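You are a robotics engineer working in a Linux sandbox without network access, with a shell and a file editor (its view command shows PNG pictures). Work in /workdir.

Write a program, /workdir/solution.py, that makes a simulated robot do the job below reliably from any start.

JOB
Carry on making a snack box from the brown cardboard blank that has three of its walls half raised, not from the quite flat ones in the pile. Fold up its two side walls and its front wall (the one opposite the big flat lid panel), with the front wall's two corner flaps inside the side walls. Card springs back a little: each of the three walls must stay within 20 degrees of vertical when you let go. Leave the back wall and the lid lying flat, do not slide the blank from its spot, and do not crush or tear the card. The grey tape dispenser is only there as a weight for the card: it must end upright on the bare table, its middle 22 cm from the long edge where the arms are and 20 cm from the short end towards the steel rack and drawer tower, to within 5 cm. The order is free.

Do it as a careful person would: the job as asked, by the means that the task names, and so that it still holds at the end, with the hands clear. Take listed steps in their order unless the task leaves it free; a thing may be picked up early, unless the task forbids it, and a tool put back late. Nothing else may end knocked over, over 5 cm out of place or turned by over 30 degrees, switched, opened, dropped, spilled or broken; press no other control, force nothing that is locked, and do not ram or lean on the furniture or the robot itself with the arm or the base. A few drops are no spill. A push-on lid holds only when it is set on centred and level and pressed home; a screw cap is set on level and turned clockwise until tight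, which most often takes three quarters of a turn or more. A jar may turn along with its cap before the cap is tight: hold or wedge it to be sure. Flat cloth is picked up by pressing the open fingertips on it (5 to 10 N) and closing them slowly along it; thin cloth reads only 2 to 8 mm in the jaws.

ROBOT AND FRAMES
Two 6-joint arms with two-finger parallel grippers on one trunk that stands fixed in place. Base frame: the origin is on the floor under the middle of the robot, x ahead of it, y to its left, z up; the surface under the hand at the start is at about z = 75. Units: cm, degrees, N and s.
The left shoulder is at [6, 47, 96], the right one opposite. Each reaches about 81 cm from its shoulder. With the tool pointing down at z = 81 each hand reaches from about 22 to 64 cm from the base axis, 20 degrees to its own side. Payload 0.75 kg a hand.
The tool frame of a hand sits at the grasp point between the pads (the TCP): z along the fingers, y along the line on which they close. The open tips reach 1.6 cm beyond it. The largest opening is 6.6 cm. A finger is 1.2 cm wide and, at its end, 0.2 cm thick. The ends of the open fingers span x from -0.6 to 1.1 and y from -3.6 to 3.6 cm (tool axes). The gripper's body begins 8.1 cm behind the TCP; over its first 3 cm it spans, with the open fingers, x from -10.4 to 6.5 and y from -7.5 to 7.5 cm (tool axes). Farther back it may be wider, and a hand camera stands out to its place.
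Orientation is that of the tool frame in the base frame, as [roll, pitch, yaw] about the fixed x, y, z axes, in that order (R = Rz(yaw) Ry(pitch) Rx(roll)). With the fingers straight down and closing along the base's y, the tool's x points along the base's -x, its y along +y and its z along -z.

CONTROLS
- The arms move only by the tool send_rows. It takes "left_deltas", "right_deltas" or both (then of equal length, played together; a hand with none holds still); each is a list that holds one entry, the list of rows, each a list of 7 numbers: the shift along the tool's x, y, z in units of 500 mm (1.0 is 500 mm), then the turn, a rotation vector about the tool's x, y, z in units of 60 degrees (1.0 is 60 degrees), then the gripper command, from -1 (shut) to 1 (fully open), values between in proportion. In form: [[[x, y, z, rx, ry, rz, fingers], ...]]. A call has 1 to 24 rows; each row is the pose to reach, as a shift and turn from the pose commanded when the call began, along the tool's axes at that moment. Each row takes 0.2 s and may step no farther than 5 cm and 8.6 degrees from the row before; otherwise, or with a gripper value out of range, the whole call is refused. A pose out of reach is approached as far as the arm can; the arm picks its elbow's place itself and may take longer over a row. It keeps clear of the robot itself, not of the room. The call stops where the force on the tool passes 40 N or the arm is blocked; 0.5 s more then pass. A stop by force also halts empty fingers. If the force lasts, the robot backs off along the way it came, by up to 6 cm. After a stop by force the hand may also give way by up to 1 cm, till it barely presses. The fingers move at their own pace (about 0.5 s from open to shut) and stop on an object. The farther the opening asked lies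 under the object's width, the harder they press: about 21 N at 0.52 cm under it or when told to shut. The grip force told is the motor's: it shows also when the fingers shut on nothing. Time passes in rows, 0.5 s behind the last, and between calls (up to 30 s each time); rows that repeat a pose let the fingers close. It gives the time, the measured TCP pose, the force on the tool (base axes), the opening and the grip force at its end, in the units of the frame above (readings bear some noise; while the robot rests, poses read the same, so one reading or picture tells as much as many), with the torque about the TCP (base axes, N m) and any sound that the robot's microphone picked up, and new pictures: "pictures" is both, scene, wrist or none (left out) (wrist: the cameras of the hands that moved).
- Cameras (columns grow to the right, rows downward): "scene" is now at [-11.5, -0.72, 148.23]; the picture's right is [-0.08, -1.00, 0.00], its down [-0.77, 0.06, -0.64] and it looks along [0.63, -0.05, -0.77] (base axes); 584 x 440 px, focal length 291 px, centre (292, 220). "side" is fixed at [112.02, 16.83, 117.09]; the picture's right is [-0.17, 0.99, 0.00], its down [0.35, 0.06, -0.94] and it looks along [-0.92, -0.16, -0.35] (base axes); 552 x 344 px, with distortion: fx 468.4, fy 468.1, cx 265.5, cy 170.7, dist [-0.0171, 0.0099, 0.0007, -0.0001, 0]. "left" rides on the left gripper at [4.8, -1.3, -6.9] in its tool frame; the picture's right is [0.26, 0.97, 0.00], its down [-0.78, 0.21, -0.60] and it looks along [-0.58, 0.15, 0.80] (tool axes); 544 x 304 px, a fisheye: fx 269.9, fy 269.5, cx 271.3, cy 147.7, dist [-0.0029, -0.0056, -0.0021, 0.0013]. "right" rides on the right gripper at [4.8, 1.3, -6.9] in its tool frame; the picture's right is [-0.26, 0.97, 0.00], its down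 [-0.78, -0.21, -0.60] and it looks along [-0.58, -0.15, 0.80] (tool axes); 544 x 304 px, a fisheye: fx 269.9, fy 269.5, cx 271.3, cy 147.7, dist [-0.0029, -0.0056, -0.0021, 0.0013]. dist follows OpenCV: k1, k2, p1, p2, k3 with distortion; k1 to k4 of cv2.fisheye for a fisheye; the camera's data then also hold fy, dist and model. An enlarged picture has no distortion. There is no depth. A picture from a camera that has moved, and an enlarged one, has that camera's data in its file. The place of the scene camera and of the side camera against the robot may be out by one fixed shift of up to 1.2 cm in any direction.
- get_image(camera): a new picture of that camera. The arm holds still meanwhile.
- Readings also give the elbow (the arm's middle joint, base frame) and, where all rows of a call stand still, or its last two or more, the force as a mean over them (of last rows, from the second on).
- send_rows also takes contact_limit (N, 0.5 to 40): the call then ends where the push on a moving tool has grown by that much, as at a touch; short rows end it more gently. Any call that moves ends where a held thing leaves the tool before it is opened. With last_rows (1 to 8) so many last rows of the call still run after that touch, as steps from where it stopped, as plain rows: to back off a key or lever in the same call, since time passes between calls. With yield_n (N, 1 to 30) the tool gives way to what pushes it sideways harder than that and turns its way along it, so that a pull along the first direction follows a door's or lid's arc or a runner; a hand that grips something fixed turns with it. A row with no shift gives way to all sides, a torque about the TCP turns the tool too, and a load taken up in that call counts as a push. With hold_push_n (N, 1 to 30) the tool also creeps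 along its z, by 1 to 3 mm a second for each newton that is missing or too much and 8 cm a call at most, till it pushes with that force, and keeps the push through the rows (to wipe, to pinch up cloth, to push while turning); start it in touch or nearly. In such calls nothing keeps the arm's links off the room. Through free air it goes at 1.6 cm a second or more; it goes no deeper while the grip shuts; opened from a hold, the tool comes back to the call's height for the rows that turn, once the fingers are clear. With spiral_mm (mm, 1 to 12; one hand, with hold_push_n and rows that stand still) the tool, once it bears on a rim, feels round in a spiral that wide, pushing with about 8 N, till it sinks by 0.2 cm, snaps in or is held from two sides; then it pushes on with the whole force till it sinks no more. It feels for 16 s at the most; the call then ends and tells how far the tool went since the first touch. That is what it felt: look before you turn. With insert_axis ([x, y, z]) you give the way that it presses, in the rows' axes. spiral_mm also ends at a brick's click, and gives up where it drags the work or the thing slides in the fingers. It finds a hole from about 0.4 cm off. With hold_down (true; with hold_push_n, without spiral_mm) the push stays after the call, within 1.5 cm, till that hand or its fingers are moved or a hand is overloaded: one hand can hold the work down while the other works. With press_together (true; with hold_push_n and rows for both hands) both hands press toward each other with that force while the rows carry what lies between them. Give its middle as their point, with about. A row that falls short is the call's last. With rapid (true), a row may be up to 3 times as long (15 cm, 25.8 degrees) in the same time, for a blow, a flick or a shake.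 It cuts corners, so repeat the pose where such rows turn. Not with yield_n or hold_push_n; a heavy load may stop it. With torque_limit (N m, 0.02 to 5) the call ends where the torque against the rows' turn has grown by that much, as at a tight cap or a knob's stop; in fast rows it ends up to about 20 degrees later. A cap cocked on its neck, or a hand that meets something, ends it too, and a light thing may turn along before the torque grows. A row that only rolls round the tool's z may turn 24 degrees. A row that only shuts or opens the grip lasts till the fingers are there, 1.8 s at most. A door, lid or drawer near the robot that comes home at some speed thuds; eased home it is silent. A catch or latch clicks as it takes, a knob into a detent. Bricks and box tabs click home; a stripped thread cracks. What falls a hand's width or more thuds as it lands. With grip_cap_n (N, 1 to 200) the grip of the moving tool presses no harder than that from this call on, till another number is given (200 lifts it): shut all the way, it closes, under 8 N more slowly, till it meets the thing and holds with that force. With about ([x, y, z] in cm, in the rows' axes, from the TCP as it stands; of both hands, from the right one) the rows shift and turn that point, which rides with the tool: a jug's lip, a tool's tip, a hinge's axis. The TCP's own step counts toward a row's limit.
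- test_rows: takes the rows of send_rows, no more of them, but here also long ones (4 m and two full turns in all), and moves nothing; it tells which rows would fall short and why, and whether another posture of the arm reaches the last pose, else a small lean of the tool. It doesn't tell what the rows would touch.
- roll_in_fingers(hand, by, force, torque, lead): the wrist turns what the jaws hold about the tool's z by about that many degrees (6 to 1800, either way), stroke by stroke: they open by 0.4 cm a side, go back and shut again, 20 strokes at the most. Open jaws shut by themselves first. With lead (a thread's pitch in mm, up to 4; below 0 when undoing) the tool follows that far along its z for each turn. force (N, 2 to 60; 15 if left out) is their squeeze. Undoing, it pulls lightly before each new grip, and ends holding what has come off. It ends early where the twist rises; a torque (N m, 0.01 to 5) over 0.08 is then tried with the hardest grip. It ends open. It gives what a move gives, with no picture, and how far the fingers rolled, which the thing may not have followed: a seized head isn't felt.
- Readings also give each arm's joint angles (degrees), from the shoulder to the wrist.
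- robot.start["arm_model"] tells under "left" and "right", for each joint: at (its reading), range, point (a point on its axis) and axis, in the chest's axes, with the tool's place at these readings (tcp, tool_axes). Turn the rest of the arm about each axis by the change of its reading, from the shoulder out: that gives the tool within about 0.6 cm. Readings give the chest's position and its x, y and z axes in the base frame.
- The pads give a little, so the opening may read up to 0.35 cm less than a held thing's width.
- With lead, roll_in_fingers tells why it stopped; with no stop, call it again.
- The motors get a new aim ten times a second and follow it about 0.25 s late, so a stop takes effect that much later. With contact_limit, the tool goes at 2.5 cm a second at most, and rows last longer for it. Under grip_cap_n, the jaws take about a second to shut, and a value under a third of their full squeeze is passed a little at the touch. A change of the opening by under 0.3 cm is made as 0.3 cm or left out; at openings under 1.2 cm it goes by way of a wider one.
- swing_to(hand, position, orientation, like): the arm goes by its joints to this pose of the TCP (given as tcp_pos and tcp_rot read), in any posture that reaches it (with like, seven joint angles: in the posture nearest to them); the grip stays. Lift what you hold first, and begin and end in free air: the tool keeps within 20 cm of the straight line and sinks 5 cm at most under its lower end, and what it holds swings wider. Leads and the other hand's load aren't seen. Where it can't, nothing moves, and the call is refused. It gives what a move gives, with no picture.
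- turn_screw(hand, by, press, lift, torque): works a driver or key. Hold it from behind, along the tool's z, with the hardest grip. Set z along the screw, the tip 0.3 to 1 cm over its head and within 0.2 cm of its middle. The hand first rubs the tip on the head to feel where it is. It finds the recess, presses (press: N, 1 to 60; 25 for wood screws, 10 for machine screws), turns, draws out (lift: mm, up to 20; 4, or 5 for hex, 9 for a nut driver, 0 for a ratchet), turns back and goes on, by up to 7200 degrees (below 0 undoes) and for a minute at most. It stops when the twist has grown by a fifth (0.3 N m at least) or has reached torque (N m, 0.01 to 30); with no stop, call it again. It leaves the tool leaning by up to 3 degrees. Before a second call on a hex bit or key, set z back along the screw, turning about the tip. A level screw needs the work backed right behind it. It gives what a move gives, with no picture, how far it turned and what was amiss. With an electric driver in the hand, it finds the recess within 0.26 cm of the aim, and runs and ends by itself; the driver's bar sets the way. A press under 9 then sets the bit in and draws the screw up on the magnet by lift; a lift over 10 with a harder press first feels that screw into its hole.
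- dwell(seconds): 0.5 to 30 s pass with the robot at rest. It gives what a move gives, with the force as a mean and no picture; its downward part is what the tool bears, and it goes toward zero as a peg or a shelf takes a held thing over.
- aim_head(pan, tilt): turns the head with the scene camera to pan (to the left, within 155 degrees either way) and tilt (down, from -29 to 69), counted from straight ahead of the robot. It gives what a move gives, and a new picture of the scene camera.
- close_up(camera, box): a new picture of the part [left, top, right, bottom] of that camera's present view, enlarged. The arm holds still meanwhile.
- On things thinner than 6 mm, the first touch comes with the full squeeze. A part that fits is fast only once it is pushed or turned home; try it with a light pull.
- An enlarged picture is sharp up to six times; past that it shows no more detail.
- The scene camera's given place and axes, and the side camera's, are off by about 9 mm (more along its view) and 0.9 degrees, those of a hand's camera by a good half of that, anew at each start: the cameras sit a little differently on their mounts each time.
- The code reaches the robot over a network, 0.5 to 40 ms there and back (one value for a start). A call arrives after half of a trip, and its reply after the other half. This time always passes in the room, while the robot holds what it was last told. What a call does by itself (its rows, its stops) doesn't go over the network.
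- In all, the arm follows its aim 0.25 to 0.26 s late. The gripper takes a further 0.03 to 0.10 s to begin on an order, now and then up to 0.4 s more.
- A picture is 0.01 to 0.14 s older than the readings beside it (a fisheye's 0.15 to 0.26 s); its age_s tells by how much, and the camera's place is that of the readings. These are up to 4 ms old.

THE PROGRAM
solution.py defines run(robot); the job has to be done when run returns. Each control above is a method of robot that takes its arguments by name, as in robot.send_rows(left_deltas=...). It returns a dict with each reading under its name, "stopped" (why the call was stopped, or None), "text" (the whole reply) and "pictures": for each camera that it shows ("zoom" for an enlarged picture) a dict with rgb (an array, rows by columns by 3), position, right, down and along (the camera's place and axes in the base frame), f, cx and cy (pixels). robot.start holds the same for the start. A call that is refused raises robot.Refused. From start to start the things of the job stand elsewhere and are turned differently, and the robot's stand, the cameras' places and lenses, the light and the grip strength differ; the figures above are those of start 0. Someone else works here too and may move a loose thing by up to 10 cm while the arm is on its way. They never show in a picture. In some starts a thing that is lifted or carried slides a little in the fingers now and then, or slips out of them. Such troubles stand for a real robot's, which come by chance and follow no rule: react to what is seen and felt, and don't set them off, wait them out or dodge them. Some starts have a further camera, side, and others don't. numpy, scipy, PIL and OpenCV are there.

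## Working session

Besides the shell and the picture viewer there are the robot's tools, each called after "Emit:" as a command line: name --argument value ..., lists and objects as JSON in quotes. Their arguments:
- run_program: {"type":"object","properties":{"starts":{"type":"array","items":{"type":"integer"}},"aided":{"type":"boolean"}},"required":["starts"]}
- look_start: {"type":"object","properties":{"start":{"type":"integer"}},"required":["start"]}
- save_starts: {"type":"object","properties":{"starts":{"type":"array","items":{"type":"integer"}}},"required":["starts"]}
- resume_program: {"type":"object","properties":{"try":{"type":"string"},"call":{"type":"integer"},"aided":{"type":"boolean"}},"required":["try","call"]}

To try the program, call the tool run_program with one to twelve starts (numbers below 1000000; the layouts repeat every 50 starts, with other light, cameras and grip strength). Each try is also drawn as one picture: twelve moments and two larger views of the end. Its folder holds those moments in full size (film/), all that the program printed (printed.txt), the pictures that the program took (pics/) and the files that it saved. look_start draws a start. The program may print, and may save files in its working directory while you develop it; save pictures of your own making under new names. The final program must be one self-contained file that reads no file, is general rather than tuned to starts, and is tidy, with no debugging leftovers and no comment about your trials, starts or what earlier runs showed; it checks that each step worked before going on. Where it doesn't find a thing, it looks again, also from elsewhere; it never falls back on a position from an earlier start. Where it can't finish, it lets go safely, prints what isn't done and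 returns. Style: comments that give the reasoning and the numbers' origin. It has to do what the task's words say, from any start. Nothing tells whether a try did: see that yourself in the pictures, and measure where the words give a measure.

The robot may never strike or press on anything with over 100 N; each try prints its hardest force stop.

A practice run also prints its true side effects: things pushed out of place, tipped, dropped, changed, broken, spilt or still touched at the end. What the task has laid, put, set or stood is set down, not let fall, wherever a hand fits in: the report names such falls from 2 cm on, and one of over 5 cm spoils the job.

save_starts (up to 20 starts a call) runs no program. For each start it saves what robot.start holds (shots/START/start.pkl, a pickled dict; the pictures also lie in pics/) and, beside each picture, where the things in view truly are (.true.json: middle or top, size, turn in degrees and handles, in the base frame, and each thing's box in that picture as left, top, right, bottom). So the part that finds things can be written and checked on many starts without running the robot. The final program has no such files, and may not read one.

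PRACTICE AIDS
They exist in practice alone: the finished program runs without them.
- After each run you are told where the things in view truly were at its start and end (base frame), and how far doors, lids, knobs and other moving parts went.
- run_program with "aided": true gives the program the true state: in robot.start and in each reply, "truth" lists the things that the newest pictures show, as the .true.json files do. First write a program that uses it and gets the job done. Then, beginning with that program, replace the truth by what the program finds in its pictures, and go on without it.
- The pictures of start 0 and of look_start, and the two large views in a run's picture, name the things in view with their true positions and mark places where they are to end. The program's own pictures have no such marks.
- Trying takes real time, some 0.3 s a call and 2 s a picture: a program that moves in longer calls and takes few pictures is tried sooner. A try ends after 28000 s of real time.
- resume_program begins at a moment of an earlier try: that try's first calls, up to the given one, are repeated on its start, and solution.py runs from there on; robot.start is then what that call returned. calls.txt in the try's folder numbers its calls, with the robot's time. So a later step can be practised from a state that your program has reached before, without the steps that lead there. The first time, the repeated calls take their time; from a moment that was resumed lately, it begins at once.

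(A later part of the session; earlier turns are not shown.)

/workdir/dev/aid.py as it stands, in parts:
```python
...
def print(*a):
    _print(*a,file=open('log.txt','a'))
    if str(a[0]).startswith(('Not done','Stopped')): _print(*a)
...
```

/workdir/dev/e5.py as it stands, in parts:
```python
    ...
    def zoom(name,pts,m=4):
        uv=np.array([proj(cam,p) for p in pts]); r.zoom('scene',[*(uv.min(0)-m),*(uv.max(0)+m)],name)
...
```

Emit:
run_program --starts '[595837,755623,691979,148774,653572,908613,816866,190992,697230,829804,804727,652519]'

```text
start 595837: the program ran to its end; ended at 213 s after 114 calls; force stops 0; side effects: none; picture: runs/028_start595837/film.png
truly, at the start (base frame, cm): left wall middle [48.0, -0.1, 77.7], turned to 54.9 degrees (shut 90.0, open 0.0); right wall middle [48.0, -19.9, 77.7], turned to 54.9 degrees (shut 90.0, open 0.0); front wall middle [40.0, -10.0, 77.9], turned to 55.0 degrees (shut 90.0, open 0.0); tape dispenser middle [54.0, -10.0, 78.7], turned 0.0 degrees; packing table's front top [38.0, 2.0, 75.0], turned -90.0 degrees; front right locking tongue middle [44.5, -20.5, 78.6], turned to -0.0 degrees (shut 25.0, open 0.0); front right corner flap middle [42.4, -17.8, 79.6], turned to 90.0 degrees (shut 90.0, open 0.0); back right locking tongue middle [51.5, -20.5, 78.6], turned to -0.0 degrees (shut 25.0, open 0.0); front left corner flap middle [42.4, -2.2, 79.6], turned to 90.0 degrees (shut 90.0, open 0.0); front left locking tongue middle [44.5, 0.5, 78.6], turned to -0.0 degrees (shut 25.0, open 0.0); back right corner flap middle [57.3, -20.5, 75.1], turned to 0.1 degrees (shut 90.0, open 0.0); back left locking tongue middle [51.5, 0.5, 78.6], turned to -0.0 degrees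 (shut 25.0, open 0.0); half-folded box middle [48.0, -10.0, 75.0], turned 180.0 degrees; kitchen scale tare button middle [51.9, 14.5, 76.9], slid to -0.0 (shut 0.0, open 0.2); right lid skirt middle [66.7, -20.5, 75.0], turned to 0.0 degrees (shut 90.0, open 0.0); back wall middle [57.5, -10.0, 75.0], turned to 0.0 degrees (shut 90.0, open 0.0)
truly, at the end (base frame, cm): left wall middle [48.0, -1.4, 78.3], turned to 80.9 degrees (shut 90.0, open 0.0); right wall middle [48.0, -18.5, 78.3], turned to 80.4 degrees (shut 90.0, open 0.0); front wall middle [41.5, -10.0, 78.5], turned to 81.8 degrees (shut 90.0, open 0.0); tape dispenser middle [44.9, 15.8, 78.6], turned 90.0 degrees; packing table's front top [38.0, 2.0, 75.0], turned -90.0 degrees; front right locking tongue middle [44.5, -18.7, 79.4], turned to -0.0 degrees (shut 25.0, open 0.0); front right corner flap middle [44.4, -17.8, 78.9], turned to 90.0 degrees (shut 90.0, open 0.0); back right locking tongue middle [51.5, -18.7, 79.4], turned to -0.0 degrees (shut 25.0, open 0.0); kitchen scale tare button middle [51.9, 14.5, 76.9], slid to -0.0 (shut 0.0, open 0.2); back right corner flap middle [57.4, -20.5, 75.1], turned to 0.0 degrees (shut 90.0, open 0.0); kitchen scale middle [60.5, 20.0, 75.9], turned -90.0 degrees; half-folded box middle [48.0, -10.0, 75.1], turned 180.0 degrees
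truly, parts that move: left wall turns from 90 (shut) to 0 (open) degrees: 54.9 at the start, 54.8 to 88.6 on the way, 80.9 at the end; right wall turns from 90 (shut) to 0 (open) degrees: 54.9 at the start, 54.9 to 89.6 on the way, 80.4 at the end; front wall turns from 90 (shut) to 0 (open) degrees: 55 at the start, 55 to 90.3 on the way, 81.8 at the end; front right locking tongue turns from 25 (shut) to 0 (open) degrees: -0 at the start, -0 to -0 on the way, -0 at the end; front right corner flap turns from 90 (shut) to 0 (open) degrees: 90 at the start, 90 to 90 on the way, 90 at the end; back right locking tongue turns from 25 (shut) to 0 (open) degrees: -0 at the start, -0 to -0 on the way, -0 at the end; front left corner flap turns from 90 (shut) to 0 (open) degrees: 90 at the start, 90 to 90 on the way, 90 at the end; front left locking tongue turns from 25 (shut) to 0 (open) degrees: -0 at the start, -0 to -0 on the way, -0 at the end
Done.

start 755623: the program ran to its end; ended at 241 s after 131 calls; force stops 0; side effects: none; picture: runs/028_start755623/film.png
truly, at the start (base frame, cm): left wall middle [48.0, -0.1, 77.7], turned to 54.9 degrees (shut 90.0, open 0.0); right wall middle [48.0, -19.9, 77.7], turned to 54.8 degrees (shut 90.0, open 0.0); front wall middle [40.0, -10.0, 77.9], turned to 54.8 degrees (shut 90.0, open 0.0); tape dispenser middle [54.0, -10.0, 78.7], turned 0.0 degrees; packing table's front top [38.0, 2.0, 75.0], turned -90.0 degrees; front left corner flap middle [42.4, -2.2, 79.6], turned to 90.0 degrees (shut 90.0, open 0.0); front left locking tongue middle [44.5, 0.5, 78.6], turned to -0.0 degrees (shut 25.0, open 0.0); front right locking tongue middle [44.5, -20.5, 78.6], turned to -0.0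 degrees (shut 25.0, open 0.0); front right corner flap middle [42.4, -17.8, 79.6], turned to 90.0 degrees (shut 90.0, open 0.0); kitchen scale tare button middle [42.6, 14.5, 76.9], slid to -0.0 (shut 0.0, open 0.2); back right locking tongue middle [51.5, -20.5, 78.6], turned to -0.0 degrees (shut 25.0, open 0.0); back left locking tongue middle [51.5, 0.5, 78.6], turned to -0.0 degrees (shut 25.0, open 0.0); kitchen scale middle [51.2, 20.0, 75.9], turned -90.0 degrees; half-folded box middle [48.0, -10.0, 75.0], turned 180.0 degrees; back right corner flap middle [57.3, -20.5, 75.1], turned to 0.1 degrees (shut 90.0, open 0.0); back left corner flap middle [57.3, 0.5, 75.1], turned to 0.2 degrees (shut 90.0, open 0.0)
truly, at the end (base frame, cm): left wall middle [48.0, -1.4, 78.3], turned to 78.5 degrees (shut 90.0, open 0.0); right wall middle [48.0, -18.6, 78.3], turned to 80.1 degrees (shut 90.0, open 0.0); front wall middle [41.5, -10.0, 78.5], turned to 80.9 degrees (shut 90.0, open 0.0); tape dispenser middle [44.1, 12.5, 78.6], turned 166.0 degrees; packing table's front top [38.0, 2.0, 75.0], turned -90.0 degrees; kitchen scale tare button middle [42.3, 19.8, 76.9], slid to -0.0 (shut 0.0, open 0.2); front right locking tongue middle [44.5, -18.8, 79.4], turned to -0.0 degrees (shut 25.0, open 0.0); front right corner flap middle [44.3, -17.8, 79.0], turned to 90.0 degrees (shut 90.0, open 0.0); kitchen scale middle [52.0, 23.0, 75.9], turned -105.0 degrees; back right locking tongue middle [51.5, -18.8, 79.4], turned to -0.0 degrees (shut 25.0, open 0.0); back right corner flap middle [57.3, -20.5, 75.1], turned to 0.0 degrees (shut 90.0, open 0.0); half-folded box middle [48.0, -10.0, 75.0], turned 180.0 degrees
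truly, parts that move: left wall turns from 90 (shut) to 0 (open) degrees: 54.9 at the start, 54.8 to 87.6 on the way, 78.5 at the end; right wall turns from 90 (shut) to 0 (open) degrees: 54.8 at the start, 54.8 to 89 on the way, 80.1 at the end; front wall turns from 90 (shut) to 0 (open) degrees: 54.8 at the start, 54.8 to 89.5 on the way, 80.9 at the end; front left corner flap turns from 90 (shut) to 0 (open) degrees: 90 at the start, 90 to 90 on the way, 90 at the end; front left locking tongue turns from 25 (shut) to 0 (open) degrees: -0 at the start, -0 to -0 on the way, -0 at the end; front right locking tongue turns from 25 (shut) to 0 (open) degrees: -0 at the start, -0 to -0 on the way, -0 at the end; front right corner flap turns from 90 (shut) to 0 (open) degrees: 90 at the start, 90 to 90 on the way, 90 at the end; kitchen scale tare button slides from 0 (shut) to 2 (open) mm: -0 at the start, -0 to -0 on the way, -0 at the end
Done.

start 691979: the program ran to its end; ended at 248 s after 133 calls; force stops 0; side effects: none; picture: runs/028_start691979/film.png
truly, at the start (base frame, cm): left wall middle [48.0, -5.1, 77.7], turned to 54.9 degrees (shut 90.0, open 0.0); right wall middle [48.0, -24.9, 77.7], turned to 54.8 degrees (shut 90.0, open 0.0); front wall middle [40.0, -15.0, 77.9], turned to 54.9 degrees (shut 90.0, open 0.0); tape dispenser middle [54.0, -15.0, 78.7], turned 0.0 degrees; packing table's front top [38.0, -3.0, 75.0], turned -90.0 degrees; front right locking tongue middle [44.5, -25.6, 78.6], turned to -0.0 degrees (shut 25.0, open 0.0); front right corner flap middle [42.4, -22.8, 79.6], turned to 90.0 degrees (shut 90.0, open 0.0); back right locking tongue middle [51.5, -25.6, 78.6], turned to -0.0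 degrees (shut 25.0, open 0.0); back right corner flap middle [57.3, -25.5, 75.1], turned to 0.0 degrees (shut 90.0, open 0.0); front left corner flap middle [42.4, -7.2, 79.6], turned to 90.0 degrees (shut 90.0, open 0.0); front left locking tongue middle [44.5, -4.5, 78.6], turned to -0.0 degrees (shut 25.0, open 0.0); half-folded box middle [48.0, -15.0, 75.0], turned 180.0 degrees; kitchen scale tare button middle [41.1, 9.5, 76.9], slid to -0.0 (shut 0.0, open 0.2); back left locking tongue middle [51.5, -4.5, 78.6], turned to -0.0 degrees (shut 25.0, open 0.0); back wall middle [57.5, -15.0, 75.0], turned to 0.0 degrees (shut 90.0, open 0.0); right lid skirt middle [66.7, -25.6, 75.1], turned to 0.0 degrees (shut 90.0, open 0.0)
truly, at the end (base frame, cm): left wall middle [48.0, -6.5, 78.3], turned to 81.4 degrees (shut 90.0, open 0.0); right wall middle [48.0, -23.6, 78.3], turned to 78.9 degrees (shut 90.0, open 0.0); front wall middle [41.5, -15.0, 78.5], turned to 81.8 degrees (shut 90.0, open 0.0); tape dispenser middle [44.5, 7.6, 78.6], turned 165.0 degrees; packing table's front top [38.0, -3.0, 75.0], turned -90.0 degrees; front right locking tongue middle [44.5, -23.9, 79.4], turned to -0.0 degrees (shut 25.0, open 0.0); front right corner flap middle [44.4, -22.8, 78.9], turned to 90.0 degrees (shut 90.0, open 0.0); back right locking tongue middle [51.5, -23.9, 79.4], turned to -0.0 degrees (shut 25.0, open 0.0); kitchen scale tare button middle [40.5, 15.2, 76.9], slid to -0.0 (shut 0.0, open 0.2); kitchen scale middle [50.2, 18.2, 75.9], turned -106.0 degrees; back right corner flap middle [57.3, -25.5, 75.1], turned to 0.0 degrees (shut 90.0, open 0.0); half-folded box middle [48.0, -15.0, 75.1], turned 180.0 degrees; front left corner flap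 middle [44.4, -7.2, 78.9], turned to 90.5 degrees (shut 90.0, open 0.0); front left locking tongue middle [44.5, -6.4, 79.4], turned to -0.0 degrees (shut 25.0, open 0.0); back wall middle [57.5, -15.0, 75.1], turned to 0.0 degrees (shut 90.0, open 0.0); back left locking tongue middle [51.5, -6.4, 79.4], turned to -0.0 degrees (shut 25.0, open 0.0)
truly, parts that move: left wall turns from 90 (shut) to 0 (open) degrees: 54.9 at the start, 54.8 to 90.5 on the way, 81.4 at the end; right wall turns from 90 (shut) to 0 (open) degrees: 54.8 at the start, 54.7 to 88.3 on the way, 78.9 at the end; front wall turns from 90 (shut) to 0 (open) degrees: 54.9 at the start, 54.9 to 90 on the way, 81.8 at the end; front right locking tongue turns from 25 (shut) to 0 (open) degrees: -0 at the start, -0 to -0 on the way, -0 at the end; front right corner flap turns from 90 (shut) to 0 (open) degrees: 90 at the start, 90 to 90 on the way, 90 at the end; back right locking tongue turns from 25 (shut) to 0 (open) degrees: -0 at the start, -0 to -0 on the way, -0 at the end; back right corner flap turns from 90 (shut) to 0 (open) degrees: 0 at the start, 0 to 0 on the way, 0 at the end; front left corner flap turns from 90 (shut) to 0 (open) degrees: 90 at the start, 90 to 90.5 on the way, 90.5 at the end
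Done.

start 148774: the program ran to its end; ended at 217 s after 115 calls; force stops 0; side effects: none; picture: runs/028_start148774/film.png
truly, at the start (base frame, cm): left wall middle [53.0, 4.9, 77.7], turned to 54.9 degrees (shut 90.0, open 0.0); right wall middle [53.0, -14.9, 77.7], turned to 54.8 degrees (shut 90.0, open 0.0); front wall middle [45.0, -5.0, 77.9], turned to 54.8 degrees (shut 90.0, open 0.0); tape dispenser middle [59.0, -5.0, 78.7], turned 0.0 degrees; packing table's front top [43.0, 7.0, 75.0], turned -90.0 degrees; front right corner flap middle [47.4, -12.8, 79.6], turned to 90.0 degrees (shut 90.0, open 0.0); front right locking tongue middle [49.5, -15.6, 78.6], turned to -0.0 degrees (shut 25.0, open 0.0); back right locking tongue middle [56.5, -15.6, 78.6], turned to -0.0 degrees (shut 25.0, open 0.0); front left corner flap middle [47.4, 2.8, 79.6], turned to 90.0 degrees (shut 90.0, open 0.0); front left locking tongue middle [49.5, 5.5, 78.6], turned to -0.0 degrees (shut 25.0, open 0.0); half-folded box middle [53.0, -5.0, 75.0], turned 180.0 degrees; kitchen scale tare button middle [47.3, 19.5, 76.9], slid to -0.0 (shut 0.0, open 0.2); back right corner flap middle [62.3, -15.5, 75.1], turned to 0.1 degrees (shut 90.0, open 0.0); back left locking tongue middle [56.5, 5.5, 78.6], turned to -0.0 degrees (shut 25.0, open 0.0); back wall middle [62.5, -5.0, 75.0], turned to 0.0 degrees (shut 90.0, open 0.0); kitchen scale middle [55.9, 25.0, 75.9], turned -90.0 degrees
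truly, at the end (base frame, cm): left wall middle [53.0, 3.5, 78.3], turned to 80.1 degrees (shut 90.0, open 0.0); right wall middle [53.0, -13.6, 78.3], turned to 79.5 degrees (shut 90.0, open 0.0); front wall middle [46.4, -5.0, 78.5], turned to 80.5 degrees (shut 90.0, open 0.0); tape dispenser middle [49.2, 17.4, 78.6], turned 164.0 degrees; packing table's front top [43.0, 7.0, 75.0], turned -90.0 degrees; kitchen scale tare button middle [46.6, 24.8, 76.9], slid to -0.0 (shut 0.0, open 0.2); front right locking tongue middle [49.5, -13.8, 79.4], turned to -0.0 degrees (shut 25.0, open 0.0); kitchen scale middle [56.3, 27.9, 75.9], turned -105.0 degrees; front right corner flap middle [49.3, -12.9, 79.0], turned to 90.0 degrees (shut 90.0, open 0.0); back right locking tongue middle [56.5, -13.8, 79.4], turned to -0.0 degrees (shut 25.0, open 0.0)
truly, parts that move: left wall turns from 90 (shut) to 0 (open) degrees: 54.9 at the start, 54.8 to 89 on the way, 80.1 at the end; right wall turns from 90 (shut) to 0 (open) degrees: 54.8 at the start, 54.8 to 88.9 on the way, 79.5 at the end; front wall turns from 90 (shut) to 0 (open) degrees: 54.8 at the start, 54.8 to 89 on the way, 80.5 at the end; front right corner flap turns from 90 (shut) to 0 (open) degrees: 90 at the start, 90 to 90 on the way, 90 at the end; front right locking tongue turns from 25 (shut) to 0 (open) degrees: -0 at the start, -0 to -0 on the way, -0 at the end; back right locking tongue turns from 25 (shut) to 0 (open) degrees: -0 at the start, -0 to -0 on the way, -0 at the end; front left corner flap turns from 90 (shut) to 0 (open) degrees: 90 at the start, 90 to 90 on the way, 90 at the end; front left locking tongue turns from 25 (shut) to 0 (open) degrees: -0 at the start, -0 to -0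 on the way, -0 at the end
Done.

start 653572: the program ran to its end; ended at 215 s after 114 calls; force stops 0; side effects: none; picture: runs/028_start653572/film.png
truly, at the start (base frame, cm): left wall middle [48.0, 4.9, 77.7], turned to 55.2 degrees (shut 90.0, open 0.0); right wall middle [48.0, -14.9, 77.7], turned to 54.9 degrees (shut 90.0, open 0.0); front wall middle [40.0, -5.0, 77.9], turned to 55.2 degrees (shut 90.0, open 0.0); tape dispenser middle [54.0, -5.0, 78.7], turned 0.0 degrees; packing table's front top [38.0, 7.0, 75.0], turned -90.0 degrees; front right corner flap middle [42.4, -12.8, 79.6], turned to 90.0 degrees (shut 90.0, open 0.0); front right locking tongue middle [44.5, -15.5, 78.6], turned to -0.0 degrees (shut 25.0, open 0.0); front left corner flap middle [42.4, 2.8, 79.6], turned to 90.0 degrees (shut 90.0, open 0.0); front left locking tongue middle [44.5, 5.5, 78.7], turned to -0.0 degrees (shut 25.0, open 0.0); kitchen scale tare button middle [46.8, 19.5, 76.9], slid to -0.0 (shut 0.0, open 0.2); back right locking tongue middle [51.5, -15.5, 78.6], turned to -0.0 degrees (shut 25.0, open 0.0); half-folded box middle [48.0, -5.0, 75.0], turned 180.0 degrees; back left locking tongue middle [51.5, 5.5, 78.7], turned to -0.0 degrees (shut 25.0, open 0.0); back right corner flap middle [57.3, -15.5, 75.3], turned to 4.7 degrees (shut 90.0, open 0.0); kitchen scale middle [55.4, 25.0, 75.9], turned -90.0 degrees; back wall middle [57.5, -5.0, 75.0], turned to 0.0 degrees (shut 90.0, open 0.0)
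truly, at the end (base frame, cm): left wall middle [48.0, 3.7, 78.3], turned to 79.0 degrees (shut 90.0, open 0.0); right wall middle [48.0, -13.4, 78.3], turned to 81.5 degrees (shut 90.0, open 0.0); front wall middle [41.6, -4.9, 78.5], turned to 82.6 degrees (shut 90.0, open 0.0); tape dispenser middle [42.7, 20.6, 78.6], turned 95.0 degrees; packing table's front top [38.0, 7.0, 75.0], turned -90.0 degrees; front right locking tongue middle [44.5, -13.6, 79.4], turned to -0.0 degrees (shut 25.0, open 0.0); front right corner flap middle [44.4, -12.7, 78.9], turned to 91.5 degrees (shut 90.0, open 0.0); kitchen scale tare button middle [49.0, 19.0, 76.9], slid to -0.0 (shut 0.0, open 0.2); back right locking tongue middle [51.5, -13.6, 79.4], turned to -0.0 degrees (shut 25.0, open 0.0); kitchen scale middle [57.0, 25.3, 75.9], turned -85.0 degrees; back right corner flap middle [57.3, -15.5, 75.2], turned to 3.9 degrees (shut 90.0, open 0.0); front left locking tongue middle [44.5, 3.9, 79.4], turned to -0.0 degrees (shut 25.0, open 0.0); front left corner flap middle [44.5, 2.9, 78.9], turned to 90.0 degrees (shut 90.0, open 0.0)
truly, parts that move: left wall turns from 90 (shut) to 0 (open) degrees: 55.2 at the start, 55.1 to 88.3 on the way, 79 at the end; right wall turns from 90 (shut) to 0 (open) degrees: 54.9 at the start, 54.8 to 90.7 on the way, 81.5 at the end; front wall turns from 90 (shut) to 0 (open) degrees: 55.2 at the start, 55.2 to 91.3 on the way, 82.6 at the end; front right corner flap turns from 90 (shut) to 0 (open) degrees: 90 at the start, 90 to 91.6 on the way, 91.5 at the end; front right locking tongue turns from 25 (shut) to 0 (open) degrees: -0 at the start, -0 to -0 on the way, -0 at the end; front left corner flap turns from 90 (shut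) to 0 (open) degrees: 90 at the start, 90 to 90 on the way, 90 at the end; front left locking tongue turns from 25 (shut) to 0 (open) degrees: -0 at the start, -0 to -0 on the way, -0 at the end; kitchen scale tare button slides from 0 (shut) to 2 (open) mm: -0 at the start, -0 to -0 on the way, -0 at the end
Done.

start 908613: the program ran to its end; ended at 191 s after 100 calls; force stops 0; side effects: none; picture: runs/028_start908613/film.png
truly, at the start (base frame, cm): left wall middle [48.0, 4.9, 77.7], turned to 54.9 degrees (shut 90.0, open 0.0); right wall middle [48.0, -14.9, 77.7], turned to 54.9 degrees (shut 90.0, open 0.0); front wall middle [40.0, -5.0, 77.9], turned to 55.0 degrees (shut 90.0, open 0.0); tape dispenser middle [54.0, -5.0, 78.7], turned 0.0 degrees; packing table's front top [38.0, 7.0, 75.0], turned -90.0 degrees; front right corner flap middle [42.4, -12.8, 79.6], turned to 90.0 degrees (shut 90.0, open 0.0); front right locking tongue middle [44.5, -15.5, 78.6], turned to -0.0 degrees (shut 25.0, open 0.0); front left locking tongue middle [44.5, 5.5, 78.6], turned to -0.0 degrees (shut 25.0, open 0.0); front left corner flap middle [42.4, 2.8, 79.6], turned to 90.0 degrees (shut 90.0, open 0.0); back right locking tongue middle [51.5, -15.5, 78.6], turned to -0.0 degrees (shut 25.0, open 0.0); back left locking tongue middle [51.5, 5.5, 78.6], turned to -0.0 degrees (shut 25.0, open 0.0); half-folded box middle [48.0, -5.0, 75.0], turned 180.0 degrees; kitchen scale tare button middle [55.4, 26.6, 76.9], slid to -0.0 (shut 0.0, open 0.2); back right corner flap middle [57.3, -15.5, 75.1], turned to 0.1 degrees (shut 90.0, open 0.0); back left corner flap middle [57.3, 5.5, 75.1], turned to 0.1 degrees (shut 90.0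, open 0.0); back wall middle [57.5, -5.0, 75.0], turned to 0.0 degrees (shut 90.0, open 0.0)
truly, at the end (base frame, cm): left wall middle [48.2, 3.5, 78.3], turned to 80.7 degrees (shut 90.0, open 0.0); right wall middle [48.2, -13.6, 78.3], turned to 80.4 degrees (shut 90.0, open 0.0); front wall middle [41.7, -5.0, 78.5], turned to 82.5 degrees (shut 90.0, open 0.0); tape dispenser middle [44.7, 20.9, 78.6], turned 90.0 degrees; packing table's front top [38.0, 7.0, 75.0], turned -90.0 degrees; kitchen scale tare button middle [55.4, 26.6, 76.9], slid to -0.0 (shut 0.0, open 0.2); front right locking tongue middle [44.7, -13.8, 79.4], turned to -0.0 degrees (shut 25.0, open 0.0); front right corner flap middle [44.7, -12.9, 78.9], turned to 90.0 degrees (shut 90.0, open 0.0); back right locking tongue middle [51.7, -13.7, 79.4], turned to -0.0 degrees (shut 25.0, open 0.0); kitchen scale middle [64.0, 32.1, 75.9], turned -90.0 degrees; front left locking tongue middle [44.7, 3.7, 79.4], turned to -0.0 degrees (shut 25.0, open 0.0); back right corner flap middle [57.6, -15.5, 75.1], turned to 0.0 degrees (shut 90.0, open 0.0); front left corner flap middle [44.6, 2.8, 78.9], turned to 90.0 degrees (shut 90.0, open 0.0)
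truly, parts that move: left wall turns from 90 (shut) to 0 (open) degrees: 54.9 at the start, 54.9 to 89.9 on the way, 80.7 at the end; right wall turns from 90 (shut) to 0 (open) degrees: 54.9 at the start, 54.9 to 89.6 on the way, 80.4 at the end; front wall turns from 90 (shut) to 0 (open) degrees: 55 at the start, 55 to 90.8 on the way, 82.5 at the end; front right corner flap turns from 90 (shut) to 0 (open) degrees: 90 at the start, 90 to 90 on the way, 90 at the end; front right locking tongue turns from 25 (shut) to 0 (open) degrees: -0 at the start, -0 to -0 on the way, -0 at the end; front left locking tongue turns from 25 (shut) to 0 (open) degrees: -0 at the start, -0 to -0 on the way, -0 at the end; front left corner flap turns from 90 (shut) to 0 (open) degrees: 90 at the start, 90 to 90 on the way, 90 at the end; back right locking tongue turns from 25 (shut) to 0 (open) degrees: -0 at the start, -0 to -0 on the way, -0 at the end
Done.

start 816866: the program ran to its end; ended at 219 s after 117 calls; force stops 0; side effects: none; picture: runs/028_start816866/film.png
truly, at the start (base frame, cm): left wall middle [53.0, -5.1, 77.7], turned to 54.9 degrees (shut 90.0, open 0.0); right wall middle [53.0, -24.9, 77.7], turned to 54.8 degrees (shut 90.0, open 0.0); front wall middle [45.0, -15.0, 77.9], turned to 54.8 degrees (shut 90.0, open 0.0); tape dispenser middle [59.0, -15.0, 78.7], turned 0.0 degrees; packing table's front top [43.0, -3.0, 75.0], turned -90.0 degrees; kitchen scale tare button middle [47.1, 9.5, 76.9], slid to -0.0 (shut 0.0, open 0.2); front right locking tongue middle [49.5, -25.5, 78.6], turned to -0.0 degrees (shut 25.0, open 0.0); front left corner flap middle [47.4, -7.2, 79.6], turned to 90.0 degrees (shut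 90.0, open 0.0); front right corner flap middle [47.4, -22.8, 79.6], turned to 90.0 degrees (shut 90.0, open 0.0); front left locking tongue middle [49.5, -4.5, 78.6], turned to -0.0 degrees (shut 25.0, open 0.0); back right locking tongue middle [56.5, -25.5, 78.6], turned to -0.0 degrees (shut 25.0, open 0.0); back left locking tongue middle [56.5, -4.5, 78.6], turned to -0.0 degrees (shut 25.0, open 0.0); kitchen scale middle [55.7, 15.0, 75.9], turned -90.0 degrees; back right corner flap middle [62.3, -25.5, 75.1], turned to 0.1 degrees (shut 90.0, open 0.0); half-folded box middle [53.0, -15.0, 75.0], turned 180.0 degrees; back left corner flap middle [62.3, -4.5, 75.0], turned to 0.0 degrees (shut 90.0, open 0.0)
truly, at the end (base frame, cm): left wall middle [53.0, -6.4, 78.3], turned to 78.9 degrees (shut 90.0, open 0.0); right wall middle [53.0, -23.5, 78.3], turned to 80.5 degrees (shut 90.0, open 0.0); front wall middle [46.5, -15.0, 78.5], turned to 81.2 degrees (shut 90.0, open 0.0); tape dispenser middle [49.4, 7.6, 78.6], turned 165.0 degrees; packing table's front top [43.0, -3.0, 75.0], turned -90.0 degrees; front right locking tongue middle [49.5, -23.7, 79.4], turned to -0.0 degrees (shut 25.0, open 0.0); front right corner flap middle [49.4, -22.8, 78.9], turned to 90.0 degrees (shut 90.0, open 0.0); kitchen scale tare button middle [46.9, 14.9, 76.9], slid to -0.0 (shut 0.0, open 0.2); back right locking tongue middle [56.5, -23.7, 79.4], turned to -0.0 degrees (shut 25.0, open 0.0); kitchen scale middle [56.7, 18.0, 75.9], turned -105.0 degrees; half-folded box middle [53.0, -15.0, 75.0], turned 180.0 degrees; back right corner flap middle [62.3, -25.5, 75.1], turned to 0.0 degrees (shut 90.0, open 0.0); front left corner flap middle [49.4,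 -7.2, 78.9], turned to 90.0 degrees (shut 90.0, open 0.0); front left locking tongue middle [49.5, -6.1, 79.4], turned to -0.0 degrees (shut 25.0, open 0.0)
truly, parts that move: left wall turns from 90 (shut) to 0 (open) degrees: 54.9 at the start, 54.8 to 87.7 on the way, 78.9 at the end; right wall turns from 90 (shut) to 0 (open) degrees: 54.8 at the start, 54.8 to 89.6 on the way, 80.5 at the end; front wall turns from 90 (shut) to 0 (open) degrees: 54.8 at the start, 54.8 to 89.7 on the way, 81.2 at the end; kitchen scale tare button slides from 0 (shut) to 2 (open) mm: -0 at the start, -0 to -0 on the way, -0 at the end; front right locking tongue turns from 25 (shut) to 0 (open) degrees: -0 at the start, -0 to -0 on the way, -0 at the end; front left corner flap turns from 90 (shut) to 0 (open) degrees: 90 at the start, 90 to 90 on the way, 90 at the end; front right corner flap turns from 90 (shut) to 0 (open) degrees: 90 at the start, 90 to 90 on the way, 90 at the end; front left locking tongue turns from 25 (shut) to 0 (open) degrees: -0 at the start, -0 to -0 on the way, -0 at the end
Done.

start 190992: the program ran to its end; ended at 243 s after 132 calls; force stops 0; side effects: none; picture: runs/028_start190992/film.png
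truly, at the start (base frame, cm): left wall middle [48.0, -0.1, 77.7], turned to 55.2 degrees (shut 90.0, open 0.0); right wall middle [48.0, -19.9, 77.7], turned to 54.9 degrees (shut 90.0, open 0.0); front wall middle [40.0, -10.0, 77.9], turned to 55.2 degrees (shut 90.0, open 0.0); tape dispenser middle [54.0, -10.0, 78.7], turned 0.0 degrees; packing table's front top [38.0, 2.0, 75.0], turned -90.0 degrees; front right locking tongue middle [44.5, -20.5, 78.6], turned to -0.0 degrees (shut 25.0, open 0.0); front right corner flap middle [42.4, -17.8, 79.6], turned to 90.0 degrees (shut 90.0, open 0.0); front left corner flap middle [42.4, -2.2, 79.6], turned to 90.0 degrees (shut 90.0, open 0.0); front left locking tongue middle [44.5, 0.5, 78.7], turned to -0.0 degrees (shut 25.0, open 0.0); back right locking tongue middle [51.5, -20.5, 78.6], turned to -0.0 degrees (shut 25.0, open 0.0); kitchen scale tare button middle [47.0, 14.5, 76.9], slid to -0.0 (shut 0.0, open 0.2); back left locking tongue middle [51.5, 0.5, 78.7], turned to -0.0 degrees (shut 25.0, open 0.0); back right corner flap middle [57.3, -20.5, 75.3], turned to 4.7 degrees (shut 90.0, open 0.0); kitchen scale middle [55.6, 20.0, 75.9], turned -90.0 degrees; half-folded box middle [48.0, -10.0, 75.0], turned -180.0 degrees; back left corner flap middle [57.3, 0.5, 75.0], turned to 0.0 degrees (shut 90.0, open 0.0)
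truly, at the end (base frame, cm): left wall middle [48.0, -1.5, 78.3], turned to 81.4 degrees (shut 90.0, open 0.0); right wall middle [48.0, -18.6, 78.3], turned to 79.8 degrees (shut 90.0, open 0.0); front wall middle [41.5, -10.0, 78.5], turned to 81.5 degrees (shut 90.0, open 0.0); tape dispenser middle [43.0, 15.7, 78.6], turned 95.0 degrees; packing table's front top [38.0, 2.0, 75.0], turned -90.0 degrees; front right locking tongue middle [44.5, -18.8, 79.4], turned to -0.0 degrees (shut 25.0, open 0.0); front right corner flap middle [44.4, -17.8, 78.9], turned to 90.0 degrees (shut 90.0, open 0.0); back right locking tongue middle [51.5, -18.8, 79.4], turned to -0.0 degrees (shut 25.0, open 0.0); kitchen scale tare button middle [49.1, 14.1, 76.9], slid to -0.0 (shut 0.0, open 0.2); kitchen scale middle [57.1, 20.3, 75.9], turned -85.0 degrees; back right corner flap middle [57.3, -20.5, 75.2], turned to 3.9 degrees (shut 90.0, open 0.0); half-folded box middle [48.0, -10.0, 75.0], turned 180.0 degrees; front left corner flap middle [44.4, -2.2, 78.9], turned to 90.0 degrees (shut 90.0, open 0.0); front left locking tongue middle [44.5, -1.3, 79.4], turned to -0.0 degrees (shut 25.0, open 0.0)
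truly, parts that move: left wall turns from 90 (shut) to 0 (open) degrees: 55.2 at the start, 55.1 to 90.4 on the way, 81.4 at the end; right wall turns from 90 (shut) to 0 (open) degrees: 54.9 at the start, 54.8 to 89.2 on the way, 79.8 at the end; front wall turns from 90 (shut) to 0 (open) degrees: 55.2 at the start, 55.2 to 90.1 on the way, 81.5 at the end; front right locking tongue turns from 25 (shut) to 0 (open) degrees: -0 at the start, -0 to -0 on the way, -0 at the end; front right corner flap turns from 90 (shut) to 0 (open) degrees: 90 at the start, 90 to 90 on the way, 90 at the end; front left corner flap turns from 90 (shut) to 0 (open) degrees: 90 at the start, 90 to 90 on the way, 90 at the end; front left locking tongue turns from 25 (shut) to 0 (open) degrees: -0 at the start, -0 to -0 on the way, -0 at the end; back right locking tongue turns from 25 (shut) to 0 (open) degrees: -0 at the start, -0 to -0 on the way, -0 at the end
Done.

start 697230: the program ran to its end; ended at 209 s after 111 calls; force stops 0; side effects: none; picture: runs/028_start697230/film.png
truly, at the start (base frame, cm): left wall middle [48.0, -0.1, 77.7], turned to 54.9 degrees (shut 90.0, open 0.0); right wall middle [48.0, -19.9, 77.7], turned to 54.9 degrees (shut 90.0, open 0.0); front wall middle [40.0, -10.0, 77.9], turned to 55.0 degrees (shut 90.0, open 0.0); tape dispenser middle [54.0, -10.0, 78.7], turned 0.0 degrees; packing table's front top [38.0, 2.0, 75.0], turned -90.0 degrees; front right corner flap middle [42.4, -17.8, 79.6], turned to 90.0 degrees (shut 90.0, open 0.0); front right locking tongue middle [44.5, -20.5, 78.6], turned to -0.0 degrees (shut 25.0, open 0.0); front left corner flap middle [42.4, -2.2, 79.6], turned to 90.0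 degrees (shut 90.0, open 0.0); front left locking tongue middle [44.5, 0.5, 78.6], turned to -0.0 degrees (shut 25.0, open 0.0); back right locking tongue middle [51.5, -20.5, 78.6], turned to -0.0 degrees (shut 25.0, open 0.0); back left locking tongue middle [51.5, 0.5, 78.6], turned to -0.0 degrees (shut 25.0, open 0.0); kitchen scale tare button middle [49.2, 14.5, 76.9], slid to -0.0 (shut 0.0, open 0.2); half-folded box middle [48.0, -10.0, 75.0], turned 180.0 degrees; back right corner flap middle [57.3, -20.5, 75.1], turned to 0.1 degrees (shut 90.0, open 0.0); back wall middle [57.5, -10.0, 75.0], turned to 0.0 degrees (shut 90.0, open 0.0); back left corner flap middle [57.3, 0.5, 75.1], turned to 0.1 degrees (shut 90.0, open 0.0)
truly, at the end (base frame, cm): left wall middle [48.0, -1.4, 78.3], turned to 79.3 degrees (shut 90.0, open 0.0); right wall middle [48.0, -18.6, 78.3], turned to 79.5 degrees (shut 90.0, open 0.0); front wall middle [41.4, -10.0, 78.5], turned to 80.5 degrees (shut 90.0, open 0.0); tape dispenser middle [43.3, 15.8, 78.6], turned 90.0 degrees; packing table's front top [38.0, 2.0, 75.0], turned -90.0 degrees; front right locking tongue middle [44.5, -18.8, 79.4], turned to -0.0 degrees (shut 25.0, open 0.0); front right corner flap middle [44.3, -17.9, 79.0], turned to 90.0 degrees (shut 90.0, open 0.0); back right locking tongue middle [51.5, -18.8, 79.4], turned to -0.0 degrees (shut 25.0, open 0.0); kitchen scale tare button middle [49.2, 14.5, 76.9], slid to -0.0 (shut 0.0, open 0.2); back right corner flap middle [57.3, -20.6, 75.1], turned to 0.2 degrees (shut 90.0, open 0.0); kitchen scale middle [57.8, 20.0, 75.9], turned -90.0 degrees; half-folded box middle [48.0, -10.0, 75.0], turned 180.0 degrees; front left corner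 flap middle [44.3, -2.2, 79.0], turned to 90.0 degrees (shut 90.0, open 0.0)
truly, parts that move: left wall turns from 90 (shut) to 0 (open) degrees: 54.9 at the start, 54.9 to 88.5 on the way, 79.3 at the end; right wall turns from 90 (shut) to 0 (open) degrees: 54.9 at the start, 54.9 to 88.8 on the way, 79.5 at the end; front wall turns from 90 (shut) to 0 (open) degrees: 55 at the start, 55 to 89.4 on the way, 80.5 at the end; front right corner flap turns from 90 (shut) to 0 (open) degrees: 90 at the start, 90 to 90 on the way, 90 at the end; front right locking tongue turns from 25 (shut) to 0 (open) degrees: -0 at the start, -0 to -0 on the way, -0 at the end; front left corner flap turns from 90 (shut) to 0 (open) degrees: 90 at the start, 90 to 90 on the way, 90 at the end; front left locking tongue turns from 25 (shut) to 0 (open) degrees: -0 at the start, -0 to -0 on the way, -0 at the end; back right locking tongue turns from 25 (shut) to 0 (open) degrees: -0 at the start, -0 to -0 on the way, -0 at the end
Done.

start 829804: the program ran to its end; ended at 235 s after 124 calls; force stops 0; side effects: none; picture: runs/028_start829804/film.png
truly, at the start (base frame, cm): left wall middle [48.0, 4.9, 77.7], turned to 54.9 degrees (shut 90.0, open 0.0); right wall middle [48.0, -14.9, 77.7], turned to 54.8 degrees (shut 90.0, open 0.0); front wall middle [40.0, -5.0, 77.9], turned to 54.9 degrees (shut 90.0, open 0.0); tape dispenser middle [54.0, -5.0, 78.7], turned 0.0 degrees; packing table's front top [38.0, 7.0, 75.0], turned -90.0 degrees; front right corner flap middle [42.4, -12.8, 79.6], turned to 90.0 degrees (shut 90.0, open 0.0); front right locking tongue middle [44.5, -15.5, 78.6], turned to -0.0 degrees (shut 25.0, open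 0.0); back right locking tongue middle [51.5, -15.5, 78.6], turned to -0.0 degrees (shut 25.0, open 0.0); front left corner flap middle [42.4, 2.8, 79.6], turned to 90.0 degrees (shut 90.0, open 0.0); front left locking tongue middle [44.5, 5.5, 78.6], turned to -0.0 degrees (shut 25.0, open 0.0); half-folded box middle [48.0, -5.0, 75.0], turned 180.0 degrees; back right corner flap middle [57.3, -15.5, 75.1], turned to 0.1 degrees (shut 90.0, open 0.0); kitchen scale tare button middle [43.4, 19.5, 76.9], slid to -0.0 (shut 0.0, open 0.2); back left locking tongue middle [51.5, 5.5, 78.6], turned to -0.0 degrees (shut 25.0, open 0.0); back wall middle [57.5, -5.0, 75.0], turned to 0.0 degrees (shut 90.0, open 0.0); right lid skirt middle [66.7, -15.5, 75.1], turned to 0.0 degrees (shut 90.0, open 0.0)
truly, at the end (base frame, cm): left wall middle [48.0, 3.6, 78.3], turned to 78.5 degrees (shut 90.0, open 0.0); right wall middle [48.0, -13.5, 78.3], turned to 81.1 degrees (shut 90.0, open 0.0); front wall middle [41.4, -5.0, 78.4], turned to 80.1 degrees (shut 90.0, open 0.0); tape dispenser middle [42.0, 19.9, 78.6], turned 101.0 degrees; packing table's front top [38.0, 7.0, 75.0], turned -90.0 degrees; kitchen scale tare button middle [48.4, 18.7, 76.9], slid to -0.0 (shut 0.0, open 0.2); front right locking tongue middle [44.5, -13.7, 79.4], turned to -0.0 degrees (shut 25.0, open 0.0); kitchen scale middle [55.8, 25.8, 75.9], turned -79.0 degrees; front right corner flap middle [44.3, -12.9, 79.0], turned to 90.0 degrees (shut 90.0, open 0.0); back right locking tongue middle [51.5, -13.7, 79.4], turned to -0.0 degrees (shut 25.0, open 0.0); front left locking tongue middle [44.5, 3.9, 79.4], turned to -0.0 degrees (shut 25.0, open 0.0); front left corner flap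 middle [44.3, 2.8, 79.0], turned to 90.0 degrees (shut 90.0, open 0.0); back right corner flap middle [57.3, -15.5, 75.1], turned to 0.0 degrees (shut 90.0, open 0.0)
truly, parts that move: left wall turns from 90 (shut) to 0 (open) degrees: 54.9 at the start, 54.8 to 87.6 on the way, 78.5 at the end; right wall turns from 90 (shut) to 0 (open) degrees: 54.8 at the start, 54.8 to 89.9 on the way, 81.1 at the end; front wall turns from 90 (shut) to 0 (open) degrees: 54.9 at the start, 54.9 to 88.4 on the way, 80.1 at the end; front right corner flap turns from 90 (shut) to 0 (open) degrees: 90 at the start, 90 to 90 on the way, 90 at the end; front right locking tongue turns from 25 (shut) to 0 (open) degrees: -0 at the start, -0 to -0 on the way, -0 at the end; back right locking tongue turns from 25 (shut) to 0 (open) degrees: -0 at the start, -0 to -0 on the way, -0 at the end; front left corner flap turns from 90 (shut) to 0 (open) degrees: 90 at the start, 90 to 90 on the way, 90 at the end; front left locking tongue turns from 25 (shut) to 0 (open) degrees: -0 at the start, -0 to -0 on the way, -0 at the end
Done.

start 804727: the program ran to its end; ended at 214 s after 115 calls; force stops 0; side effects: none; picture: runs/028_start804727/film.png
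truly, at the start (base frame, cm): left wall middle [48.0, -5.1, 77.7], turned to 55.2 degrees (shut 90.0, open 0.0); right wall middle [48.0, -24.9, 77.7], turned to 54.9 degrees (shut 90.0, open 0.0); front wall middle [40.0, -15.0, 77.9], turned to 55.2 degrees (shut 90.0, open 0.0); tape dispenser middle [54.0, -15.0, 78.7], turned 0.0 degrees; packing table's front top [38.0, -3.0, 75.0], turned -90.0 degrees; front right locking tongue middle [44.5, -25.5, 78.6], turned to -0.0 degrees (shut 25.0, open 0.0); front right corner flap middle [42.4, -22.8, 79.6], turned to 90.0 degrees (shut 90.0, open 0.0); back right locking tongue middle [51.5, -25.5, 78.6], turned to -0.0 degrees (shut 25.0, open 0.0); back right corner flap middle [57.3, -25.5, 75.3], turned to 4.6 degrees (shut 90.0, open 0.0); front left corner flap middle [42.4, -7.2, 79.6], turned to 90.0 degrees (shut 90.0, open 0.0); half-folded box middle [48.0, -15.0, 75.0], turned 180.0 degrees; front left locking tongue middle [44.5, -4.5, 78.7], turned to -0.0 degrees (shut 25.0, open 0.0); kitchen scale tare button middle [46.0, 9.5, 76.9], slid to -0.0 (shut 0.0, open 0.2); back wall middle [57.5, -15.0, 75.0], turned to 0.0 degrees (shut 90.0, open 0.0); back left locking tongue middle [51.5, -4.5, 78.7], turned to -0.0 degrees (shut 25.0, open 0.0); right lid skirt middle [66.7, -25.5, 75.1], turned to 0.0 degrees (shut 90.0, open 0.0)
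truly, at the end (base frame, cm): left wall middle [48.0, -6.4, 78.3], turned to 79.4 degrees (shut 90.0, open 0.0); right wall middle [48.0, -23.5, 78.3], turned to 81.7 degrees (shut 90.0, open 0.0); front wall middle [41.5, -15.0, 78.5], turned to 81.7 degrees (shut 90.0, open 0.0); tape dispenser middle [42.2, 10.6, 78.6], turned 96.0 degrees; packing table's front top [38.0, -3.0, 75.0], turned -90.0 degrees; front right locking tongue middle [44.5, -23.6, 79.4], turned to -0.0 degrees (shut 25.0, open 0.0); front right corner flap middle [44.4, -22.8, 78.9], turned to 91.4 degrees (shut 90.0, open 0.0); back right locking tongue middle [51.5, -23.6, 79.4], turned to -0.0 degrees (shut 25.0, open 0.0); half-folded box middle [48.0, -15.0, 75.0], turned 180.0 degrees; back right corner flap middle [57.3, -25.5, 75.2], turned to 3.9 degrees (shut 90.0, open 0.0); front left corner flap middle [44.4, -7.2, 78.9], turned to 90.0 degrees (shut 90.0, open 0.0); front left locking tongue middle [44.5, -6.2, 79.4], turned to -0.0 degrees (shut 25.0, open 0.0); kitchen scale tare button middle [48.5, 9.0, 76.9], slid to -0.0 (shut 0.0, open 0.2); back left locking tongue middle [51.5, -6.2, 79.4], turned to -0.0 degrees (shut 25.0, open 0.0); kitchen scale middle [56.5, 15.4, 75.9], turned -84.0 degrees
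truly, parts that move: left wall turns from 90 (shut) to 0 (open) degrees: 55.2 at the start, 55.1 to 88.4 on the way, 79.4 at the end; right wall turns from 90 (shut) to 0 (open) degrees: 54.9 at the start, 54.9 to 90.6 on the way, 81.7 at the end; front wall turns from 90 (shut) to 0 (open) degrees: 55.2 at the start, 55.2 to 90.1 on the way, 81.7 at the end; front right locking tongue turns from 25 (shut) to 0 (open) degrees: -0 at the start, -0 to -0 on the way, -0 at the end; front right corner flap turns from 90 (shut) to 0 (open) degrees: 90 at the start, 90 to 91.5 on the way, 91.4 at the end; back right locking tongue turns from 25 (shut) to 0 (open) degrees: -0 at the start, -0 to -0 on the way, -0 at the end; back right corner flap turns from 90 (shut) to 0 (open) degrees: 4.6 at the start, 3.9 to 4.6 on the way, 3.9 at the end; front left corner flap turns from 90 (shut) to 0 (open) degrees: 90 at the start, 90 to 90 on the way, 90 at the end
Done.

start 652519: the program ran to its end; ended at 260 s after 138 calls; force stops 0; side effects: none; picture: runs/028_start652519/film.png
truly, at the start (base frame, cm): left wall middle [48.0, 4.9, 77.7], turned to 55.0 degrees (shut 90.0, open 0.0); right wall middle [48.0, -14.9, 77.7], turned to 54.7 degrees (shut 90.0, open 0.0); front wall middle [40.0, -5.0, 77.9], turned to 54.7 degrees (shut 90.0, open 0.0); tape dispenser middle [54.0, -5.0, 78.7], turned 0.0 degrees; packing table's front top [38.0, 7.0, 75.0], turned -90.0 degrees; front left locking tongue middle [44.5, 5.5, 78.7], turned to -0.0 degrees (shut 25.0, open 0.0); kitchen scale tare button middle [45.2, 19.5, 76.9], slid to -0.0 (shut 0.0, open 0.2); front left corner flap middle [42.4, 2.8, 79.6], turned to 90.0 degrees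 (shut 90.0, open 0.0); front right corner flap middle [42.4, -12.8, 79.6], turned to 90.0 degrees (shut 90.0, open 0.0); front right locking tongue middle [44.5, -15.6, 78.6], turned to -0.0 degrees (shut 25.0, open 0.0); back left locking tongue middle [51.5, 5.5, 78.7], turned to -0.0 degrees (shut 25.0, open 0.0); back right locking tongue middle [51.5, -15.6, 78.6], turned to -0.0 degrees (shut 25.0, open 0.0); kitchen scale middle [53.8, 25.0, 75.9], turned -90.0 degrees; back left corner flap middle [57.3, 5.5, 75.2], turned to 3.3 degrees (shut 90.0, open 0.0); half-folded box middle [48.0, -5.0, 75.0], turned 180.0 degrees; back right corner flap middle [57.3, -15.5, 75.3], turned to 5.3 degrees (shut 90.0, open 0.0)
truly, at the end (base frame, cm): left wall middle [48.0, 3.7, 78.3], turned to 80.2 degrees (shut 90.0, open 0.0); right wall middle [48.0, -13.5, 78.3], turned to 78.9 degrees (shut 90.0, open 0.0); front wall middle [41.4, -4.9, 78.4], turned to 80.0 degrees (shut 90.0, open 0.0); tape dispenser middle [42.4, 20.4, 78.6], turned 98.0 degrees; packing table's front top [38.0, 7.0, 75.0], turned -90.0 degrees; kitchen scale tare button middle [48.6, 18.9, 76.9], slid to -0.0 (shut 0.0, open 0.2); front right locking tongue middle [44.5, -13.7, 79.4], turned to -0.0 degrees (shut 25.0, open 0.0); kitchen scale middle [56.4, 25.6, 75.9], turned -82.0 degrees; front right corner flap middle [44.3, -12.7, 79.0], turned to 90.0 degrees (shut 90.0, open 0.0); back right locking tongue middle [51.5, -13.7, 79.4], turned to -0.0 degrees (shut 25.0, open 0.0); front left locking tongue middle [44.5, 3.9, 79.4], turned to -0.0 degrees (shut 25.0, open 0.0); front left corner flap middle [44.3, 3.0, 79.0], turned to 90.0 degrees (shut 90.0, open 0.0); back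 right corner flap middle [57.3, -15.4, 75.2], turned to 3.8 degrees (shut 90.0, open 0.0); back left locking tongue middle [51.5, 3.9, 79.4], turned to -0.0 degrees (shut 25.0, open 0.0)
truly, parts that move: left wall turns from 90 (shut) to 0 (open) degrees: 55 at the start, 54.9 to 89.8 on the way, 80.2 at the end; right wall turns from 90 (shut) to 0 (open) degrees: 54.7 at the start, 54.6 to 88.7 on the way, 78.9 at the end; front wall turns from 90 (shut) to 0 (open) degrees: 54.7 at the start, 54.7 to 89.1 on the way, 80 at the end; front left locking tongue turns from 25 (shut) to 0 (open) degrees: -0 at the start, -0 to -0 on the way, -0 at the end; kitchen scale tare button slides from 0 (shut) to 2 (open) mm: -0 at the start, -0 to -0 on the way, -0 at the end; front left corner flap turns from 90 (shut) to 0 (open) degrees: 90 at the start, 90 to 90 on the way, 90 at the end; front right corner flap turns from 90 (shut) to 0 (open) degrees: 90 at the start, 90 to 90 on the way, 90 at the end; front right locking tongue turns from 25 (shut) to 0 (open) degrees: -0 at the start, -0 to -0 on the way, -0 at the end
Done.
```

```bash
cd /workdir; ls runs/028_start829804 runs/028_start829804/pics | head -30; head -5 runs/028_start829804/calls.txt | cut -c1-200; grep -il "left the tool\|stopped" runs/02[78]*/calls.txt runs/025_start64/calls.txt; grep -i "stop\|left the" runs/025_start64/calls.txt | head -3 | cut -c1-200; ls runs/028_start829804/pics | tail -4
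```

```text
runs/028_start829804:
calls.txt
film
film.png
pics
printed.txt
solution.py

runs/028_start829804/pics:
000_left.json
000_left.png
000_right.json
000_right.png
000_scene.json
000_scene.png
000_side.json
000_side.png
003_scene.json
003_scene.png
004_zoom.json
004_zoom.png
005_zoom.json
005_zoom.png
006_zoom.json
006_zoom.png
007_zoom.json
007_zoom.png
008_zoom.json
008_zoom.png
010_zoom.json
1 2.6 s send_rows
2 4.7 s send_rows
3 5.8 s aim_head
4 5.9 s close_up
5 7.9 s close_up
151_zoom.json
151_zoom.png
152_zoom.json
152_zoom.png
```

```bash
cd /workdir && cat > dev/seq.py <<'EOF'
import sys,glob,os
for d in sorted(sum([glob.glob(f'runs/{r}_*') for r in sys.argv[1:]],[])):
    s=''
    for p in sorted(glob.glob(d+'/pics/*.png')):
        n=os.path.basename(p)
        if n.startswith('000'): continue
        s+={'right':'R','left':'L','zoom':'.','scene':'s'}[n[4:-4]]
    print(d[5:].ljust(18),s)
EOF
python3 dev/seq.py 027 028; python3 dev/seq.py 025 | grep "start64\|start57"
python3 - <<'EOF'
import glob,cv2,numpy as np
ims=[]
for d in ['028_start829804','028_start148774','027_start7302']:
    z=sorted(glob.glob(f'/workdir/runs/{d}/pics/*zoom.png'))
    ims.append(np.vstack([cv2.resize(cv2.imread(z[i]),(440,332)) for i in (-1,-4)]))
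cv2.imwrite('/workdir/view/end.png',np.hstack(ims))
EOF
```

```text
027_start7302      s......R....R....L........L..RR....LL......
028_start148774    s......R....R....L........L..RR....LL......
028_start190992    s......R....R....L....L........L..RR....LL......
028_start595837    s......R....R....L........RR....LL....LL......
028_start652519    s......R....R....L....L........L..L..RR....LL......
028_start653572    s......R....R....L........L..RR....LL......
028_start691979    s......R....R....L....L........L..RR....LL......
028_start697230    s......R....R....L........RR....LL....LL......
028_start755623    s......R....R....L........L..RR....RR....LL......
028_start804727    s......R....R....L........L..RR....LL......
028_start816866    s......R....R....L........L..RR....LL......
028_start829804    s......R....R....L........L..L..RR....LL......
028_start908613    s......R....R....L........RR....LL......
025_start57        s......R....R....L........RR....LL......
025_start64        s......R....R....L........RR....RR....LL....LL......
```

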